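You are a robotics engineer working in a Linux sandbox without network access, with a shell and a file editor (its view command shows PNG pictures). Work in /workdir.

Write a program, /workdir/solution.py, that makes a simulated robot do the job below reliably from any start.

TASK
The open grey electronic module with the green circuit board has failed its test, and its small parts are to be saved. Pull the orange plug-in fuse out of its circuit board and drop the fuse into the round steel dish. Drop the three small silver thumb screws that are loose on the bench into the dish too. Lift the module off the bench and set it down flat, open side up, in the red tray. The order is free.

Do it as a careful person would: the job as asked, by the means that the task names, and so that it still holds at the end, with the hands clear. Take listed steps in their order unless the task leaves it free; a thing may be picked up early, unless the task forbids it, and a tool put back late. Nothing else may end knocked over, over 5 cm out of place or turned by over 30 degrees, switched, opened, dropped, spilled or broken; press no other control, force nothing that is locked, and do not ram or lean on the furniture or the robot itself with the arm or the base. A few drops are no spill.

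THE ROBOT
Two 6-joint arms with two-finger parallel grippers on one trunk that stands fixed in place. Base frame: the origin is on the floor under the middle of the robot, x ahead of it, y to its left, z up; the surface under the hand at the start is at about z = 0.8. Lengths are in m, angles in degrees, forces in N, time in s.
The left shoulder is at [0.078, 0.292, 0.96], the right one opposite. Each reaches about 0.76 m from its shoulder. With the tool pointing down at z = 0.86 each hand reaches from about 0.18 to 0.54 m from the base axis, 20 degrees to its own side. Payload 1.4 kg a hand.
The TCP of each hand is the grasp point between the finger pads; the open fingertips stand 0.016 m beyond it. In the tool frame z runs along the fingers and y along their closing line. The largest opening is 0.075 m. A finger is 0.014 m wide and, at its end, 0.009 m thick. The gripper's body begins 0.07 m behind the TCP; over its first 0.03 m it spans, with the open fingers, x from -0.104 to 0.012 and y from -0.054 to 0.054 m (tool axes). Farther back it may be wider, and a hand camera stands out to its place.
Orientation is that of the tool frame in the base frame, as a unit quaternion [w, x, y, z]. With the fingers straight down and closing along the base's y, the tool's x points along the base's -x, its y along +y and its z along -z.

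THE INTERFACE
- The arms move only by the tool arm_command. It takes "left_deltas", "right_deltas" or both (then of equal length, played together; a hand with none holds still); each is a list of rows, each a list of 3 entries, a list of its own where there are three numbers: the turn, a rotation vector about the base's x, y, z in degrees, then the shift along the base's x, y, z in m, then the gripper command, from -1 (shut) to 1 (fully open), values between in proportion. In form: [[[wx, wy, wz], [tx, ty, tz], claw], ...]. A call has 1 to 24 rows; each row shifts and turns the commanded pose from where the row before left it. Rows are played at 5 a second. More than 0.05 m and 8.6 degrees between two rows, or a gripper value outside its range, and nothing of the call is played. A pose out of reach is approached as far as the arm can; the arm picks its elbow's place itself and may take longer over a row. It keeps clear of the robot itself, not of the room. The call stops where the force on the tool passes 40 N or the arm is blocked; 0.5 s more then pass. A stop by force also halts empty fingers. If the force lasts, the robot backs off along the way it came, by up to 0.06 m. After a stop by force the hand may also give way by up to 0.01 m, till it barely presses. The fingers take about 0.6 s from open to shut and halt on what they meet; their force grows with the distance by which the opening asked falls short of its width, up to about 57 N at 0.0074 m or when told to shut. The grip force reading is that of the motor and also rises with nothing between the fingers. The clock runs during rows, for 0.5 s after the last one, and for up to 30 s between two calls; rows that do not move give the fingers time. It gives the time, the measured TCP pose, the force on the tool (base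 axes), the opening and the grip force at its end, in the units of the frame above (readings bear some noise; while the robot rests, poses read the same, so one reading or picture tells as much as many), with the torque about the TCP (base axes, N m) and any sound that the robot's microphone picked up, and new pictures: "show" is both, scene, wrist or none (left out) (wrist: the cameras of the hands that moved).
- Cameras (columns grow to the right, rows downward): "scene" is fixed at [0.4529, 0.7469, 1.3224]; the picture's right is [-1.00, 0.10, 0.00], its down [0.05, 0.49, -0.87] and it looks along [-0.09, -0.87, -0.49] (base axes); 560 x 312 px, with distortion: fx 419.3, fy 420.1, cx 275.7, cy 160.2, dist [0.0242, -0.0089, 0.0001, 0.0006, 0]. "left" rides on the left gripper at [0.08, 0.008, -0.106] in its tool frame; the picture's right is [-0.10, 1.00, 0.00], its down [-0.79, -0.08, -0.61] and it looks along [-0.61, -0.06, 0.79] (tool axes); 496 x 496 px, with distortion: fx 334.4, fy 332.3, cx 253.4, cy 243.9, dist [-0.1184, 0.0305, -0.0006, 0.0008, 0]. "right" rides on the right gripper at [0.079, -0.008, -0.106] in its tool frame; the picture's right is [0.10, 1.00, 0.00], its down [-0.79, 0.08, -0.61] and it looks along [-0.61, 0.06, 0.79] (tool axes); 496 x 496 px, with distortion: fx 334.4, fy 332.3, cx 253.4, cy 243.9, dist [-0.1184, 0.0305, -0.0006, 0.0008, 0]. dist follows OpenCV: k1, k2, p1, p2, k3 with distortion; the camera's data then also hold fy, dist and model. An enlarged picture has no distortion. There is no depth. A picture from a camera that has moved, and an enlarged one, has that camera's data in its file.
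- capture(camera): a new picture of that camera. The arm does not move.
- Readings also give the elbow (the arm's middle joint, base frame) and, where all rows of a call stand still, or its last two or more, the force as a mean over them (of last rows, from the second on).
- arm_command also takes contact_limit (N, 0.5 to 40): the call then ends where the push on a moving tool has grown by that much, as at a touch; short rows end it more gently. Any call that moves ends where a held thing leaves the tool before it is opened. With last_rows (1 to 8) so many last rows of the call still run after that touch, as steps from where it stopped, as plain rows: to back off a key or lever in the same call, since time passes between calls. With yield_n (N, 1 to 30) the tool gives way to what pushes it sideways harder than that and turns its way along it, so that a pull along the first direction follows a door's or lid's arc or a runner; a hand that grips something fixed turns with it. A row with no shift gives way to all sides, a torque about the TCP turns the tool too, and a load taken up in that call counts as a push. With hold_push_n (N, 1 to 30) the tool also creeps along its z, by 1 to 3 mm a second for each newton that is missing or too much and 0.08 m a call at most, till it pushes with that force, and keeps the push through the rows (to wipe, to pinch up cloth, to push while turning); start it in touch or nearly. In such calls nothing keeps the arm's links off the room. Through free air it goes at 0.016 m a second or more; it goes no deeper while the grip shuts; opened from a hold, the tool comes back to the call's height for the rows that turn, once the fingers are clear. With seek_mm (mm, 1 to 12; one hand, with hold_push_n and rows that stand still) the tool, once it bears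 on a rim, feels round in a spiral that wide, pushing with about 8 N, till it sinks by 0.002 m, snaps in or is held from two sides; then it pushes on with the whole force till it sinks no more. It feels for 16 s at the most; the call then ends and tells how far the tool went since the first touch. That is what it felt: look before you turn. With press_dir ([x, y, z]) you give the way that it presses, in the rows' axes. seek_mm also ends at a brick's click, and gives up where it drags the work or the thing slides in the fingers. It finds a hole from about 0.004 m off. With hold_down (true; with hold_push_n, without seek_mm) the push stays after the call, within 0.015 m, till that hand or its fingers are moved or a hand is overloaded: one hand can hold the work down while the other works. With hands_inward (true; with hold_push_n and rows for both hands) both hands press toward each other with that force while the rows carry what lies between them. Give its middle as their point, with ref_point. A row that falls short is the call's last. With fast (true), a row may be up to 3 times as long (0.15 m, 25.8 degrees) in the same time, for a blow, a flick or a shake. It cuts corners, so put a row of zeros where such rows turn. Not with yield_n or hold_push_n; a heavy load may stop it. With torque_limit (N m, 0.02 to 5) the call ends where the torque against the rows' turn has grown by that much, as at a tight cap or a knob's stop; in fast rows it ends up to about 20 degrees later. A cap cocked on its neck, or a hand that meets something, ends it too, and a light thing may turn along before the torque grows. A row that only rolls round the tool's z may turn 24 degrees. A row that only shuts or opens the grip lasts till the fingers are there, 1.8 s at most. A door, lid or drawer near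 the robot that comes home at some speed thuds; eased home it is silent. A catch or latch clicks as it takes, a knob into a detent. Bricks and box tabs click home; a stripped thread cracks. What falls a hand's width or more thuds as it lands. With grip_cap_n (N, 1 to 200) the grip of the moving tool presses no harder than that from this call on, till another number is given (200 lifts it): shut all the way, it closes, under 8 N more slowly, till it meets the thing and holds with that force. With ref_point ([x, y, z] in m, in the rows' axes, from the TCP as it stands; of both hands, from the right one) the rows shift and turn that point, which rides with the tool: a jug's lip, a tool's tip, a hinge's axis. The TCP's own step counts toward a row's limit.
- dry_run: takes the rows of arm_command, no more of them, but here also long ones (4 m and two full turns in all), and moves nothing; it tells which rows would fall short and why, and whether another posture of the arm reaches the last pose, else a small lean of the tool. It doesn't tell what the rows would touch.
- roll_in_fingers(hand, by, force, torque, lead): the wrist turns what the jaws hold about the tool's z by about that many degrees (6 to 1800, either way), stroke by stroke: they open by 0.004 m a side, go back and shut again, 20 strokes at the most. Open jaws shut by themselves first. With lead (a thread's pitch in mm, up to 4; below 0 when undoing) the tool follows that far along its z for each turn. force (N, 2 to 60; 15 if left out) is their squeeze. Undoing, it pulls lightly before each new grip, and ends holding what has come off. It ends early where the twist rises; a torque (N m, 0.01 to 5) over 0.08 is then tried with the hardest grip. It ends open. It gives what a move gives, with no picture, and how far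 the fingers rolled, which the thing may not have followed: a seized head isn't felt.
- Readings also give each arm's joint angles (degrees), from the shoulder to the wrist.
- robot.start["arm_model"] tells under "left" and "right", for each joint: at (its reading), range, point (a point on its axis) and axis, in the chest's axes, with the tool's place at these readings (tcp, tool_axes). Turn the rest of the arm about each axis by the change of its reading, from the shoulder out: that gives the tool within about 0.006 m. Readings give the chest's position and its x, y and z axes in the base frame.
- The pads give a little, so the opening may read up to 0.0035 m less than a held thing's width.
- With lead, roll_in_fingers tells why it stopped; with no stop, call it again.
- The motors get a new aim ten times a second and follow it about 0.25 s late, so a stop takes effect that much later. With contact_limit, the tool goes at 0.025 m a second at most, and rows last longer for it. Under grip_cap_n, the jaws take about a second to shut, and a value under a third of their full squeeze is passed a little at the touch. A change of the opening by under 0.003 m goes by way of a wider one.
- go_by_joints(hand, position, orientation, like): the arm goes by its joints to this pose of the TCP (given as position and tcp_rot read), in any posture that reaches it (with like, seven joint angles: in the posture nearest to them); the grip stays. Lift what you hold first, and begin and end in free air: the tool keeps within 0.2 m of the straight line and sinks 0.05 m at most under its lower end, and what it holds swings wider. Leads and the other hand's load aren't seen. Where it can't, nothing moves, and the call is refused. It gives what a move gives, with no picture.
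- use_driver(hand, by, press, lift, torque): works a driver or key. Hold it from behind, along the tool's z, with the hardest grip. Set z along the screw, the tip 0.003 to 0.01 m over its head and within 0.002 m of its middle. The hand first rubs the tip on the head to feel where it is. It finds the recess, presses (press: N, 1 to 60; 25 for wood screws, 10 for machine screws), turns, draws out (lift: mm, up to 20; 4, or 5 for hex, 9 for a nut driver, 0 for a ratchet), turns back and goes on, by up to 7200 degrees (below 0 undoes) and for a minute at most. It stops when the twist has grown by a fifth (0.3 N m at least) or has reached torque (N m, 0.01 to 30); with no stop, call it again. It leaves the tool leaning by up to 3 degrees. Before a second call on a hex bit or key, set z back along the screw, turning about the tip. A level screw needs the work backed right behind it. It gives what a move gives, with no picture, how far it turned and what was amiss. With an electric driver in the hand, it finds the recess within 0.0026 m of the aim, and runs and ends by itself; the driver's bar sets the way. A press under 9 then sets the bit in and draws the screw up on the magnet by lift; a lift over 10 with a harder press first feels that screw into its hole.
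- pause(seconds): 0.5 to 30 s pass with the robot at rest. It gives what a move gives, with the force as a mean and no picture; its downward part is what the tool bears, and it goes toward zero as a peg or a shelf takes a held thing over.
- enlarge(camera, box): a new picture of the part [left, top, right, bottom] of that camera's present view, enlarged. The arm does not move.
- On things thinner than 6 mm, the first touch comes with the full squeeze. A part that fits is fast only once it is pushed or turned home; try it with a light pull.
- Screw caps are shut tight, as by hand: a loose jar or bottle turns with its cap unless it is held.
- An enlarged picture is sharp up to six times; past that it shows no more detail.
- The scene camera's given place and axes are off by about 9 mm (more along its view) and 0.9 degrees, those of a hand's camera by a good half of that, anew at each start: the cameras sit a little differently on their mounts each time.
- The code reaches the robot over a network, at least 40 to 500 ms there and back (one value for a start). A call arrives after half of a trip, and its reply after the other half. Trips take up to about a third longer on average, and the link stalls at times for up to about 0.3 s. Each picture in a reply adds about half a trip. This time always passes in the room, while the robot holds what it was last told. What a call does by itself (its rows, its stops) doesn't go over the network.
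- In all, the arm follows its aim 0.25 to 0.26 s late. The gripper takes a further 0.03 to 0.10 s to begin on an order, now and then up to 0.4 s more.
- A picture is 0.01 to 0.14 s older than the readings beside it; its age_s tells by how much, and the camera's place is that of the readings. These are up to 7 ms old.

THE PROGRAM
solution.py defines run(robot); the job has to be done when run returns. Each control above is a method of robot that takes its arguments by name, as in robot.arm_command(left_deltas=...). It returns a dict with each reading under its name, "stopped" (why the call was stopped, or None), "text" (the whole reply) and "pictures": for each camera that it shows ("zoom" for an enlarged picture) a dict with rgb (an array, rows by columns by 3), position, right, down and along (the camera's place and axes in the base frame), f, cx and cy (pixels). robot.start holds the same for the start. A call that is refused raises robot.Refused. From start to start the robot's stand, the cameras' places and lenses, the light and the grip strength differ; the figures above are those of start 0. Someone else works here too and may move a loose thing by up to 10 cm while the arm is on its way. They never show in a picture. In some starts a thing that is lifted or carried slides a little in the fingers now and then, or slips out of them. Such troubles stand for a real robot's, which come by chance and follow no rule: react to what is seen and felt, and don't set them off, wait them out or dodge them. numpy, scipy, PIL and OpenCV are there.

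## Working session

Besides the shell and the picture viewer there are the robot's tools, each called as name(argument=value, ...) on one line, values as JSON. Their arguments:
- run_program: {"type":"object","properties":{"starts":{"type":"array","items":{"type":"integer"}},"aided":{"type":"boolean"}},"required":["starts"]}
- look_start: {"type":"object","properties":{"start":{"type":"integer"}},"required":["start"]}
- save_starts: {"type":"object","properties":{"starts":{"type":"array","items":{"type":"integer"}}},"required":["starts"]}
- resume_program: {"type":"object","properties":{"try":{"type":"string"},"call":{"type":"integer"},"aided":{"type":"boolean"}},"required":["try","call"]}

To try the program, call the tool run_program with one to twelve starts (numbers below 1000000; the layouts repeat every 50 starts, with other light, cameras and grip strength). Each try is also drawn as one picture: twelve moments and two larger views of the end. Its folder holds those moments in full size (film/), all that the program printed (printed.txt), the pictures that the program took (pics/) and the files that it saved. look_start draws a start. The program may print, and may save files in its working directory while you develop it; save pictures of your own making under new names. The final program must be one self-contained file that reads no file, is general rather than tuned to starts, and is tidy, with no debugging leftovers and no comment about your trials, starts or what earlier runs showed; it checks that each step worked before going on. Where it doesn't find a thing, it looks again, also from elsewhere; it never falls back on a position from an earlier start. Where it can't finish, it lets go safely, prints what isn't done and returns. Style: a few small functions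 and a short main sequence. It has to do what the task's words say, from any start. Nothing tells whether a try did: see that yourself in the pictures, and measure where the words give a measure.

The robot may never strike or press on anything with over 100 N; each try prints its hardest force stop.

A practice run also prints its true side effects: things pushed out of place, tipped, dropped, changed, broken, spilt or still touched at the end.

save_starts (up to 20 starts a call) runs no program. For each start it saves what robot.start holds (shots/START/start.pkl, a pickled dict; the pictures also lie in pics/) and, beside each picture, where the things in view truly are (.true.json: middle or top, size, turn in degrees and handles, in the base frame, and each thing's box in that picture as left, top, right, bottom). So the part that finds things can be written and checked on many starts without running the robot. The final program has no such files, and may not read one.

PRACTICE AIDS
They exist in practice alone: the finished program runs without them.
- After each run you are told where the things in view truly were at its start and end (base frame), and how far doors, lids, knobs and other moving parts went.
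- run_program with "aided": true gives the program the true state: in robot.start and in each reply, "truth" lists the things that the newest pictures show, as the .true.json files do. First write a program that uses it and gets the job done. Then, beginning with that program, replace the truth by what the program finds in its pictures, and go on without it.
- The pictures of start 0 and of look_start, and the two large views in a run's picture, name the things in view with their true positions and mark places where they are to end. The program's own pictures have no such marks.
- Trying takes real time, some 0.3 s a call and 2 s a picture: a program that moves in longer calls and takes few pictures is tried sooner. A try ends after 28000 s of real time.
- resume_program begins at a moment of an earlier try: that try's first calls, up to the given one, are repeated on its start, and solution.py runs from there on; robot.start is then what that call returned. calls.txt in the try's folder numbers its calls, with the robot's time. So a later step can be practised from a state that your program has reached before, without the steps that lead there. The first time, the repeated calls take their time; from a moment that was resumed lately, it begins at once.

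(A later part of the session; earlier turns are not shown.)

run_program(starts=[4003,4115,4236,4382,4401,4509,4613,4720,4824,4928,5031,5139])

```text
start 4003: the program ran to its end; ended at 251 s after 180 calls; force stops 0; side effects: none; picture: runs/034_start4003/film.png
truly, at the start (base frame, m): electronic module middle [0.488, 0.17, 0.83], turned -90.0 degrees; plug-in fuse middle [0.496, 0.13, 0.828], turned -90.0 degrees; steel parts dish middle [0.48, -0.04, 0.821], turned -90.0 degrees; lid thumb screw middle [0.43, -0.17, 0.813], turned -90.0 degrees; lid thumb screw middle [0.51, -0.18, 0.813], turned -90.0 degrees; lid thumb screw middle [0.59, -0.16, 0.813], turned -90.0 degrees; reject tray middle [0.73, 0.07, 0.82], turned -90.0 degrees; left bench drawer middle [0.47, -0.15, 0.675], slid to 0.0 (shut 0.0, open 0.36)
truly, at the end (base frame, m): electronic module middle [0.721, 0.078, 0.834], turned -90.0 degrees; plug-in fuse middle [0.476, -0.049, 0.819], turned -145.0 degrees; steel parts dish middle [0.48, -0.04, 0.821], turned -90.0 degrees; lid thumb screw middle [0.486, 0.003, 0.82], turned -54.0 degrees; lid thumb screw middle [0.454, -0.08, 0.82], turned -42.0 degrees; lid thumb screw middle [0.494, -0.03, 0.827], turned 61.0 degrees; reject tray middle [0.73, 0.07, 0.82], turned -90.0 degrees; left bench drawer middle [0.47, -0.15, 0.675], slid to 0.0 (shut 0.0, open 0.36)
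truly, parts that move: left bench drawer slides from 0 (shut) to 360 (open) mm: 0 at the start, 0 to 0 on the way, 0 at the end; contact pins slides from 0 (shut) to 2 (open) mm: -0 at the start, -0 to -0 on the way, -0 at the end; bench scale tare button slides from 0 (shut) to 2 (open) mm: -0 at the start, -0 to -0 on the way, -0 at the end

start 4115: the program ran to its end; ended at 262 s after 178 calls; force stops 0; side effects: none; picture: runs/034_start4115/film.png
truly, at the start (base frame, m): electronic module middle [0.488, 0.17, 0.83], turned -90.0 degrees; plug-in fuse middle [0.496, 0.13, 0.828], turned -90.0 degrees; steel parts dish middle [0.48, -0.04, 0.821], turned -90.0 degrees; lid thumb screw middle [0.43, -0.17, 0.813], turned -90.0 degrees; lid thumb screw middle [0.51, -0.18, 0.813], turned -90.0 degrees; lid thumb screw middle [0.59, -0.16, 0.813], turned -90.0 degrees; reject tray middle [0.73, 0.07, 0.82], turned -90.0 degrees; left bench drawer middle [0.47, -0.15, 0.675], slid to 0.0 (shut 0.0, open 0.36); red nest clamp middle [0.71, -0.579, 1.022], turned to 95.0 degrees (shut -2.0, open 95.0)
truly, at the end (base frame, m): electronic module middle [0.719, 0.079, 0.834], turned -89.0 degrees; plug-in fuse middle [0.482, -0.046, 0.819], turned -134.0 degrees; steel parts dish middle [0.48, -0.04, 0.821], turned -90.0 degrees; lid thumb screw middle [0.492, -0.037, 0.83], turned 169.0 degrees; lid thumb screw middle [0.477, -0.04, 0.83], turned -45.0 degrees; lid thumb screw middle [0.52, -0.031, 0.82], turned -87.0 degrees; reject tray middle [0.73, 0.07, 0.82], turned -90.0 degrees; left bench drawer middle [0.47, -0.15, 0.675], slid to 0.0 (shut 0.0, open 0.36)
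truly, parts that move: left bench drawer slides from 0 (shut) to 360 (open) mm: 0 at the start, 0 to 0 on the way, 0 at the end; red nest clamp turns from -2 (shut) to 95 (open) degrees: 95 at the start, 95 to 95 on the way, 95 at the end; contact pins slides from 0 (shut) to 2 (open) mm: -0 at the start, -0 to -0 on the way, -0 at the end; bench scale tare button slides from 0 (shut) to 2 (open) mm: -0 at the start, -0 to -0 on the way, -0 at the end

start 4236: the program ran to its end; ended at 283 s after 182 calls; force stops 0; side effects: none; picture: runs/034_start4236/film.png
truly, at the start (base frame, m): electronic module middle [0.488, 0.17, 0.83], turned -90.0 degrees; plug-in fuse middle [0.496, 0.13, 0.828], turned -90.0 degrees; steel parts dish middle [0.48, -0.04, 0.821], turned -90.0 degrees; lid thumb screw middle [0.43, -0.17, 0.813], turned -90.0 degrees; lid thumb screw middle [0.51, -0.18, 0.813], turned -90.0 degrees; lid thumb screw middle [0.59, -0.16, 0.813], turned -90.0 degrees; reject tray middle [0.73, 0.07, 0.82], turned -90.0 degrees; left bench drawer middle [0.47, -0.15, 0.675], slid to 0.0 (shut 0.0, open 0.36)
truly, at the end (base frame, m): electronic module middle [0.727, 0.077, 0.834], turned -89.0 degrees; plug-in fuse middle [0.476, -0.042, 0.819], turned -130.0 degrees; steel parts dish middle [0.48, -0.04, 0.821], turned -90.0 degrees; lid thumb screw middle [0.508, -0.039, 0.82], turned 168.0 degrees; lid thumb screw middle [0.497, -0.063, 0.82], turned 68.0 degrees; lid thumb screw middle [0.499, 0.001, 0.82], turned -22.0 degrees; reject tray middle [0.73, 0.07, 0.82], turned -90.0 degrees; left bench drawer middle [0.47, -0.15, 0.675], slid to 0.0 (shut 0.0, open 0.36)
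truly, parts that move: left bench drawer slides from 0 (shut) to 360 (open) mm: 0 at the start, 0 to 0 on the way, 0 at the end; contact pins slides from 0 (shut) to 2 (open) mm: -0 at the start, -0 to -0 on the way, -0 at the end; bench scale tare button slides from 0 (shut) to 2 (open) mm: -0 at the start, -0 to -0 on the way, -0 at the end

start 4382: the program ran to its end; ended at 265 s after 184 calls; force stops 0; side effects: none; picture: runs/034_start4382/film.png
truly, at the start (base frame, m): electronic module middle [0.488, 0.17, 0.83], turned -90.0 degrees; plug-in fuse middle [0.496, 0.13, 0.828], turned -90.0 degrees; steel parts dish middle [0.48, -0.04, 0.821], turned -90.0 degrees; lid thumb screw middle [0.43, -0.17, 0.813], turned -90.0 degrees; lid thumb screw middle [0.51, -0.18, 0.813], turned -90.0 degrees; lid thumb screw middle [0.59, -0.16, 0.813], turned -90.0 degrees; reject tray middle [0.73, 0.07, 0.82], turned -90.0 degrees; left bench drawer middle [0.47, -0.15, 0.675], slid to 0.0 (shut 0.0, open 0.36)
truly, at the end (base frame, m): electronic module middle [0.713, 0.077, 0.834], turned -90.0 degrees; plug-in fuse middle [0.488, -0.045, 0.819], turned -133.0 degrees; steel parts dish middle [0.48, -0.04, 0.821], turned -90.0 degrees; lid thumb screw middle [0.464, -0.092, 0.82], turned 99.0 degrees; lid thumb screw middle [0.466, -0.048, 0.827], turned -17.0 degrees; lid thumb screw middle [0.501, -0.028, 0.827], turned -23.0 degrees; reject tray middle [0.73, 0.07, 0.82], turned -90.0 degrees; left bench drawer middle [0.47, -0.15, 0.675], slid to 0.0 (shut 0.0, open 0.36)
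truly, parts that move: left bench drawer slides from 0 (shut) to 360 (open) mm: 0 at the start, 0 to 0 on the way, 0 at the end; contact pins slides from 0 (shut) to 2 (open) mm: -0 at the start, -0 to -0 on the way, -0 at the end; bench scale tare button slides from 0 (shut) to 2 (open) mm: -0 at the start, -0 to -0 on the way, -0 at the end

start 4401: the program ran to its end; ended at 303 s after 176 calls; force stops 0; side effects: none; picture: runs/034_start4401/film.png
truly, at the start (base frame, m): electronic module middle [0.438, 0.12, 0.83], turned -90.0 degrees; plug-in fuse middle [0.446, 0.08, 0.828], turned -90.0 degrees; steel parts dish middle [0.43, -0.09, 0.821], turned -90.0 degrees; lid thumb screw middle [0.38, -0.22, 0.813], turned -90.0 degrees; lid thumb screw middle [0.46, -0.23, 0.813], turned -90.0 degrees; lid thumb screw middle [0.54, -0.21, 0.813], turned -90.0 degrees; reject tray middle [0.68, 0.02, 0.82], turned -90.0 degrees; left bench drawer middle [0.42, -0.2, 0.675], slid to 0.0 (shut 0.0, open 0.36)
truly, at the end (base frame, m): electronic module middle [0.674, 0.027, 0.834], turned -89.0 degrees; plug-in fuse middle [0.423, -0.094, 0.819], turned -159.0 degrees; steel parts dish middle [0.43, -0.09, 0.821], turned -90.0 degrees; lid thumb screw middle [0.452, -0.104, 0.82], turned -46.0 degrees; lid thumb screw middle [0.438, -0.105, 0.82], turned 150.0 degrees; lid thumb screw middle [0.432, -0.089, 0.837], turned -72.0 degrees; reject tray middle [0.68, 0.02, 0.82], turned -90.0 degrees; left bench drawer middle [0.42, -0.2, 0.675], slid to 0.0 (shut 0.0, open 0.36)
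truly, parts that move: left bench drawer slides from 0 (shut) to 360 (open) mm: 0 at the start, 0 to 0 on the way, 0 at the end; contact pins slides from 0 (shut) to 2 (open) mm: -0 at the start, -0 to -0 on the way, -0 at the end; bench scale tare button slides from 0 (shut) to 2 (open) mm: -0 at the start, -0 to -0 on the way, -0 at the end; red nest clamp turns from -2 (shut) to 95 (open) degrees: 95 at the start, 95 to 95 on the way, 95 at the end

start 4509: the program ran to its end; ended at 260 s after 192 calls; force stops 0; side effects: none; picture: runs/034_start4509/film.png
truly, at the start (base frame, m): electronic module middle [0.488, 0.17, 0.83], turned -90.0 degrees; plug-in fuse middle [0.496, 0.13, 0.828], turned -90.0 degrees; steel parts dish middle [0.48, -0.04, 0.821], turned -90.0 degrees; lid thumb screw middle [0.43, -0.17, 0.813], turned -90.0 degrees; lid thumb screw middle [0.51, -0.18, 0.813], turned -90.0 degrees; lid thumb screw middle [0.59, -0.16, 0.813], turned -90.0 degrees; reject tray middle [0.73, 0.07, 0.82], turned -90.0 degrees; left bench drawer middle [0.47, -0.15, 0.675], slid to 0.0 (shut 0.0, open 0.36)
truly, at the end (base frame, m): electronic module middle [0.72, 0.079, 0.834], turned -89.0 degrees; plug-in fuse middle [0.477, -0.044, 0.819], turned -130.0 degrees; steel parts dish middle [0.48, -0.04, 0.821], turned -90.0 degrees; lid thumb screw middle [0.449, -0.077, 0.82], turned -40.0 degrees; lid thumb screw middle [0.489, -0.037, 0.825], turned -68.0 degrees; lid thumb screw middle [0.482, -0.043, 0.837], turned -71.0 degrees; reject tray middle [0.73, 0.07, 0.82], turned -90.0 degrees; left bench drawer middle [0.47, -0.15, 0.675], slid to 0.0 (shut 0.0, open 0.36)
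truly, parts that move: left bench drawer slides from 0 (shut) to 360 (open) mm: 0 at the start, 0 to 0 on the way, 0 at the end; contact pins slides from 0 (shut) to 2 (open) mm: -0 at the start, -0 to -0 on the way, -0 at the end; bench scale tare button slides from 0 (shut) to 2 (open) mm: -0 at the start, -0 to -0 on the way, -0 at the end; red nest clamp turns from -2 (shut) to 95 (open) degrees: 95 at the start, 95 to 95 on the way, 95 at the end

start 4613: the program ran to its end; ended at 232 s after 170 calls; force stops 0; side effects: none; picture: runs/034_start4613/film.png
truly, at the start (base frame, m): electronic module middle [0.438, 0.12, 0.83], turned -90.0 degrees; plug-in fuse middle [0.446, 0.08, 0.828], turned -90.0 degrees; steel parts dish middle [0.43, -0.09, 0.821], turned -90.0 degrees; lid thumb screw middle [0.38, -0.22, 0.813], turned -90.0 degrees; lid thumb screw middle [0.46, -0.23, 0.813], turned -90.0 degrees; lid thumb screw middle [0.54, -0.21, 0.813], turned -90.0 degrees; reject tray middle [0.68, 0.02, 0.82], turned -90.0 degrees; left bench drawer middle [0.42, -0.2, 0.675], slid to 0.0 (shut 0.0, open 0.36)
truly, at the end (base frame, m): electronic module middle [0.667, 0.03, 0.834], turned -89.0 degrees; plug-in fuse middle [0.421, -0.092, 0.819], turned -134.0 degrees; steel parts dish middle [0.43, -0.09, 0.821], turned -90.0 degrees; lid thumb screw middle [0.464, -0.086, 0.82], turned 22.0 degrees; lid thumb screw middle [0.454, -0.099, 0.82], turned -20.0 degrees; lid thumb screw middle [0.437, -0.09, 0.827], turned -73.0 degrees; reject tray middle [0.68, 0.02, 0.82], turned -90.0 degrees; left bench drawer middle [0.42, -0.2, 0.675], slid to 0.0 (shut 0.0, open 0.36)
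truly, parts that move: left bench drawer slides from 0 (shut) to 360 (open) mm: 0 at the start, 0 to 0 on the way, 0 at the end; contact pins slides from 0 (shut) to 2 (open) mm: -0 at the start, -0 to -0 on the way, -0 at the end; bench scale tare button slides from 0 (shut) to 2 (open) mm: -0 at the start, -0 to -0 on the way, -0 at the end

start 4720: the program ran to its end; ended at 282 s after 198 calls; force stops 0; side effects: none; picture: runs/034_start4720/film.png
truly, at the start (base frame, m): electronic module middle [0.438, 0.22, 0.83], turned -90.0 degrees; plug-in fuse middle [0.446, 0.18, 0.828], turned -90.0 degrees; steel parts dish middle [0.43, 0.01, 0.821], turned -90.0 degrees; lid thumb screw middle [0.38, -0.12, 0.813], turned -90.0 degrees; lid thumb screw middle [0.46, -0.13, 0.813], turned -90.0 degrees; lid thumb screw middle [0.54, -0.11, 0.813], turned -90.0 degrees; reject tray middle [0.68, 0.12, 0.82], turned -90.0 degrees; left bench drawer middle [0.42, -0.1, 0.675], slid to 0.0 (shut 0.0, open 0.36); red nest clamp middle [0.66, -0.529, 1.022], turned to 95.0 degrees (shut -2.0, open 95.0); record card middle [0.58, -0.66, 0.8], turned -87.0 degrees
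truly, at the end (base frame, m): electronic module middle [0.669, 0.126, 0.834], turned -90.0 degrees; plug-in fuse middle [0.42, 0.003, 0.822], turned -70.0 degrees; steel parts dish middle [0.43, 0.01, 0.821], turned -90.0 degrees; lid thumb screw middle [0.453, 0.018, 0.82], turned 169.0 degrees; lid thumb screw middle [0.441, 0.014, 0.819], turned -71.0 degrees; lid thumb screw middle [0.432, 0.044, 0.82], turned 124.0 degrees; reject tray middle [0.68, 0.12, 0.82], turned -90.0 degrees; red nest clamp middle [0.66, -0.529, 1.022], turned to 95.0 degrees (shut -2.0, open 95.0); left bench drawer middle [0.42, -0.1, 0.675], slid to 0.0 (shut 0.0, open 0.36)
truly, parts that move: left bench drawer slides from 0 (shut) to 360 (open) mm: 0 at the start, 0 to 0 on the way, 0 at the end; red nest clamp turns from -2 (shut) to 95 (open) degrees: 95 at the start, 95 to 95 on the way, 95 at the end; contact pins slides from 0 (shut) to 2 (open) mm: -0 at the start, -0 to -0 on the way, -0 at the end; bench scale tare button slides from 0 (shut) to 2 (open) mm: -0 at the start, -0 to -0 on the way, -0 at the end

start 4824: the program ran to its end; ended at 257 s after 176 calls; force stops 0; side effects: none; picture: runs/034_start4824/film.png
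truly, at the start (base frame, m): electronic module middle [0.388, 0.22, 0.83], turned -90.0 degrees; plug-in fuse middle [0.396, 0.18, 0.828], turned -90.0 degrees; steel parts dish middle [0.38, 0.01, 0.821], turned -90.0 degrees; lid thumb screw middle [0.33, -0.12, 0.813], turned -90.0 degrees; lid thumb screw middle [0.41, -0.13, 0.813], turned -90.0 degrees; lid thumb screw middle [0.49, -0.11, 0.813], turned -90.0 degrees; reject tray middle [0.63, 0.12, 0.82], turned -90.0 degrees; left bench drawer middle [0.37, -0.1, 0.675], slid to 0.0 (shut 0.0, open 0.36); ink pad middle [0.81, -0.165, 0.808], turned -90.0 degrees
truly, at the end (base frame, m): electronic module middle [0.616, 0.126, 0.834], turned -90.0 degrees; plug-in fuse middle [0.388, 0.009, 0.819], turned -139.0 degrees; steel parts dish middle [0.38, 0.01, 0.821], turned -90.0 degrees; lid thumb screw middle [0.402, -0.017, 0.82], turned 132.0 degrees; lid thumb screw middle [0.345, -0.024, 0.82], turned -51.0 degrees; lid thumb screw middle [0.386, -0.015, 0.824], turned -123.0 degrees; reject tray middle [0.63, 0.12, 0.82], turned -90.0 degrees; red nest clamp middle [0.61, -0.529, 1.022], turned to 95.0 degrees (shut -2.0, open 95.0)
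truly, parts that move: left bench drawer slides from 0 (shut) to 360 (open) mm: 0 at the start, 0 to 0 on the way, 0 at the end; red nest clamp turns from -2 (shut) to 95 (open) degrees: 95 at the start, 95 to 95 on the way, 95 at the end

start 4928: the program ran to its end; ended at 237 s after 174 calls; force stops 0; side effects: none; picture: runs/034_start4928/film.png
truly, at the start (base frame, m): electronic module middle [0.388, 0.17, 0.83], turned -90.0 degrees; plug-in fuse middle [0.396, 0.13, 0.828], turned -90.0 degrees; steel parts dish middle [0.38, -0.04, 0.821], turned -90.0 degrees; lid thumb screw middle [0.33, -0.17, 0.813], turned -90.0 degrees; lid thumb screw middle [0.41, -0.18, 0.813], turned -90.0 degrees; lid thumb screw middle [0.49, -0.16, 0.813], turned -90.0 degrees; reject tray middle [0.63, 0.07, 0.82], turned -90.0 degrees; left bench drawer middle [0.37, -0.15, 0.675], slid to 0.0 (shut 0.0, open 0.36)
truly, at the end (base frame, m): electronic module middle [0.617, 0.078, 0.834], turned -90.0 degrees; plug-in fuse middle [0.377, -0.044, 0.819], turned -140.0 degrees; steel parts dish middle [0.38, -0.04, 0.821], turned -90.0 degrees; lid thumb screw middle [0.392, -0.016, 0.82], turned 101.0 degrees; lid thumb screw middle [0.395, -0.035, 0.82], turned -122.0 degrees; lid thumb screw middle [0.394, -0.028, 0.823], turned -56.0 degrees; reject tray middle [0.63, 0.07, 0.82], turned -90.0 degrees; red nest clamp middle [0.61, -0.579, 1.022], turned to 95.0 degrees (shut -2.0, open 95.0)
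truly, parts that move: left bench drawer slides from 0 (shut) to 360 (open) mm: 0 at the start, 0 to 0 on the way, 0 at the end; red nest clamp turns from -2 (shut) to 95 (open) degrees: 95 at the start, 95 to 95 on the way, 95 at the end; contact pins slides from 0 (shut) to 2 (open) mm: -0 at the start, -0 to -0 on the way, -0 at the end; bench scale tare button slides from 0 (shut) to 2 (open) mm: -0 at the start, -0 to -0 on the way, -0 at the end

start 5031: the program ran to its end; ended at 269 s after 176 calls; force stops 0; side effects: none; picture: runs/034_start5031/film.png
truly, at the start (base frame, m): electronic module middle [0.438, 0.22, 0.83], turned -90.0 degrees; plug-in fuse middle [0.446, 0.18, 0.828], turned -90.0 degrees; steel parts dish middle [0.43, 0.01, 0.821], turned -90.0 degrees; lid thumb screw middle [0.38, -0.12, 0.813], turned -90.0 degrees; lid thumb screw middle [0.46, -0.13, 0.813], turned -90.0 degrees; lid thumb screw middle [0.54, -0.11, 0.813], turned -90.0 degrees; reject tray middle [0.68, 0.12, 0.82], turned -90.0 degrees; left bench drawer middle [0.42, -0.1, 0.675], slid to 0.0 (shut 0.0, open 0.36); red nest clamp middle [0.66, -0.529, 1.022], turned to 95.0 degrees (shut -2.0, open 95.0); record card middle [0.58, -0.66, 0.8], turned -87.0 degrees; bench scale tare button middle [0.822, -0.411, 0.819], slid to -0.0 (shut 0.0, open 0.002)
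truly, at the end (base frame, m): electronic module middle [0.67, 0.129, 0.834], turned -89.0 degrees; plug-in fuse middle [0.424, 0.008, 0.819], turned -129.0 degrees; steel parts dish middle [0.43, 0.01, 0.821], turned -90.0 degrees; lid thumb screw middle [0.404, -0.031, 0.82], turned -40.0 degrees; lid thumb screw middle [0.423, 0.008, 0.83], turned -77.0 degrees; lid thumb screw middle [0.436, 0.021, 0.824], turned -28.0 degrees; reject tray middle [0.68, 0.12, 0.82], turned -90.0 degrees; red nest clamp middle [0.66, -0.529, 1.022], turned to 95.0 degrees (shut -2.0, open 95.0); left bench drawer middle [0.42, -0.1, 0.675], slid to 0.0 (shut 0.0, open 0.36)
truly, parts that move: left bench drawer slides from 0 (shut) to 360 (open) mm: 0 at the start, 0 to 0 on the way, 0 at the end; red nest clamp turns from -2 (shut) to 95 (open) degrees: 95 at the start, 95 to 95 on the way, 95 at the end; bench scale tare button slides from 0 (shut) to 2 (open) mm: -0 at the start, -0 to -0 on the way, -0 at the end; contact pins slides from 0 (shut) to 2 (open) mm: -0 at the start, -0 to -0 on the way, -0 at the end

start 5139: the program ran to its end; ended at 299 s after 190 calls; force stops 0; side effects: none; picture: runs/034_start5139/film.png
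truly, at the start (base frame, m): electronic module middle [0.438, 0.22, 0.83], turned -90.0 degrees; plug-in fuse middle [0.446, 0.18, 0.828], turned -90.0 degrees; steel parts dish middle [0.43, 0.01, 0.821], turned -90.0 degrees; lid thumb screw middle [0.38, -0.12, 0.813], turned -90.0 degrees; lid thumb screw middle [0.46, -0.13, 0.813], turned -90.0 degrees; lid thumb screw middle [0.54, -0.11, 0.813], turned -90.0 degrees; reject tray middle [0.68, 0.12, 0.82], turned -90.0 degrees; left bench drawer middle [0.42, -0.1, 0.675], slid to 0.0 (shut 0.0, open 0.36)
truly, at the end (base frame, m): electronic module middle [0.673, 0.128, 0.834], turned -90.0 degrees; plug-in fuse middle [0.431, 0.018, 0.819], turned -133.0 degrees; steel parts dish middle [0.43, 0.01, 0.821], turned -90.0 degrees; lid thumb screw middle [0.453, 0.008, 0.82], turned 156.0 degrees; lid thumb screw middle [0.415, -0.032, 0.82], turned -35.0 degrees; lid thumb screw middle [0.463, 0.037, 0.82], turned -17.0 degrees; reject tray middle [0.68, 0.12, 0.82], turned -90.0 degrees; left bench drawer middle [0.42, -0.1, 0.675], slid to 0.0 (shut 0.0, open 0.36); red nest clamp middle [0.66, -0.529, 1.022], turned to 95.0 degrees (shut -2.0, open 95.0)
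truly, parts that move: left bench drawer slides from 0 (shut) to 360 (open) mm: 0 at the start, 0 to 0 on the way, 0 at the end; red nest clamp turns from -2 (shut) to 95 (open) degrees: 95 at the start, 95 to 95 on the way, 95 at the end; contact pins slides from 0 (shut) to 2 (open) mm: -0 at the start, -0 to -0 on the way, -0 at the end
```

```bash
cd /workdir && cmp solution.py final_v3.py && echo same && wc -l solution.py && ls runs | tail -15 && grep -nE "open\(|np\.load|pickle|imwrite|imread|truth" solution.py; ls runs/034_start5139
```

```text
same
966 solution.py
033_start40
033_start43
033_start827
034_start4003
034_start4115
034_start4236
034_start4382
034_start4401
034_start4509
034_start4613
034_start4720
034_start4824
034_start4928
034_start5031
034_start5139
551:    def open(self, width):
681:    hand.open(OPENING)
683:    hand.open(0)
696:    hand.open(0.033)
753:    hand.open(width)
778:            hand.open(0.036)
816:    hand.open(0.032)
870:    hand.open(0.025)
937:        lambda: hand.taken_at is not None and hand.open(0.032),
calls.txt
film
film.png
pics
printed.txt
solution.py
```

View /workdir/runs/034_start5139/film.png

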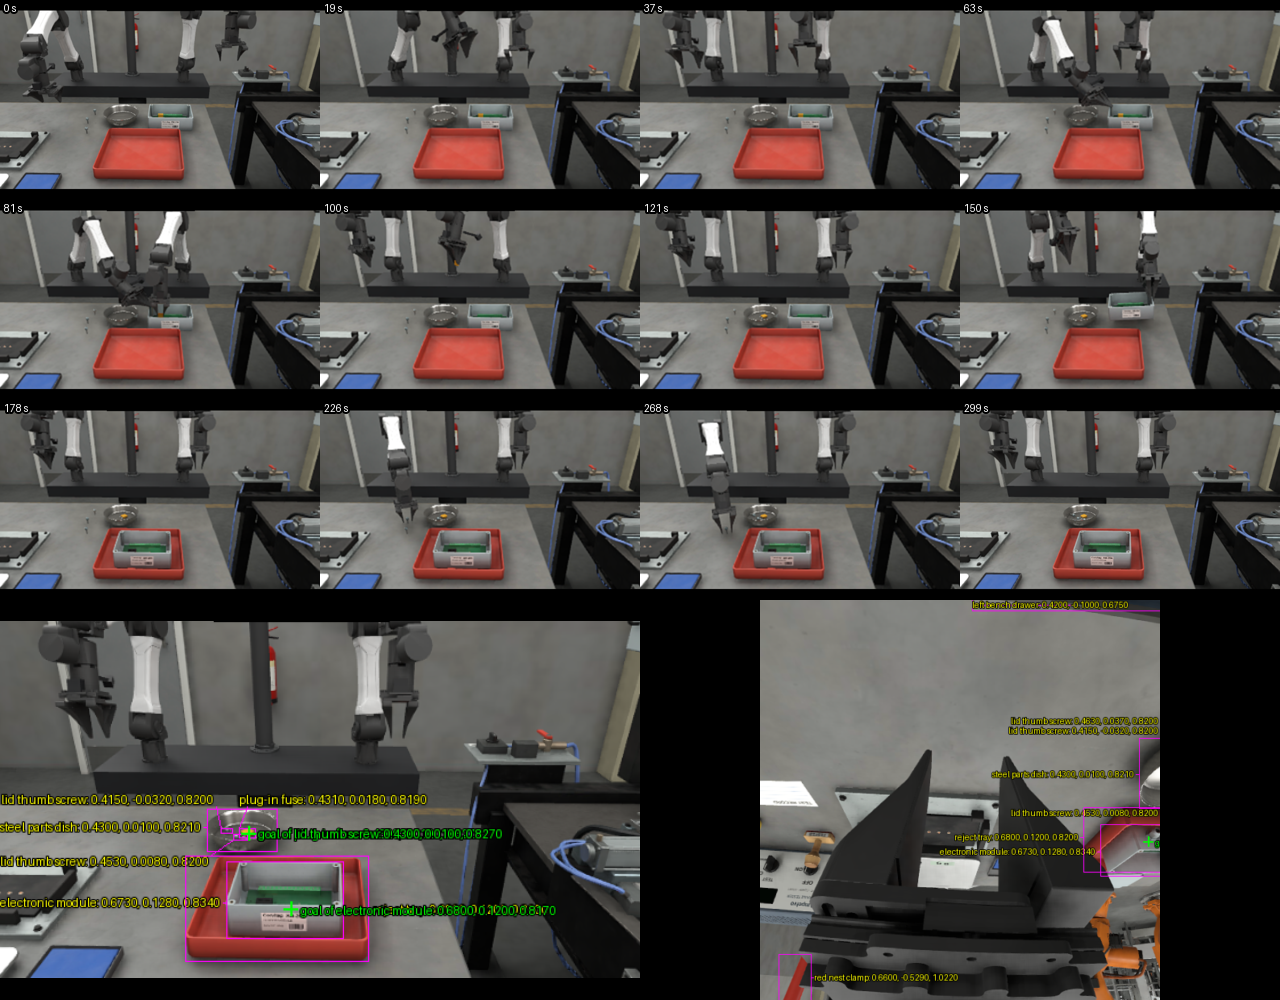

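```bash
cd /workdir && for d in runs/034_*; do cmp -s $d/solution.py solution.py && echo -n "$d same: "; tr '\n' '|' < $d/printed.txt; echo; done; grep -n "#" solution.py | head -60
```

```text
runs/034_start4003 same: 
runs/034_start4115 same: 
runs/034_start4236 same: 
runs/034_start4382 same: 
runs/034_start4401 same: 
runs/034_start4509 same: 
runs/034_start4613 same: 
runs/034_start4720 same: 
runs/034_start4824 same: 
runs/034_start4928 same: 
runs/034_start5031 same: 
runs/034_start5139 same: 
23:# The hands: where a held part sits in the tool's frame, and the joints' stiffness in N m a radian. With the wrist
24:# beyond its reach from the shoulder, the elbow is so straight that the joints' friction reads as a large force.
29:# Sizes of the things, and heights of their parts as they rest on the bench.
37:# Places on the module, from the middle of its rim. What stands up inside is given by its top and half its size.
49:# Spots of the work area to look at for each thing, and spots around the dish to look at for loose parts.
58:# ---- Geometry ----
112:# ---- Seeing ----
383:# ---- Moving ----
588:# ---- The job ----
```

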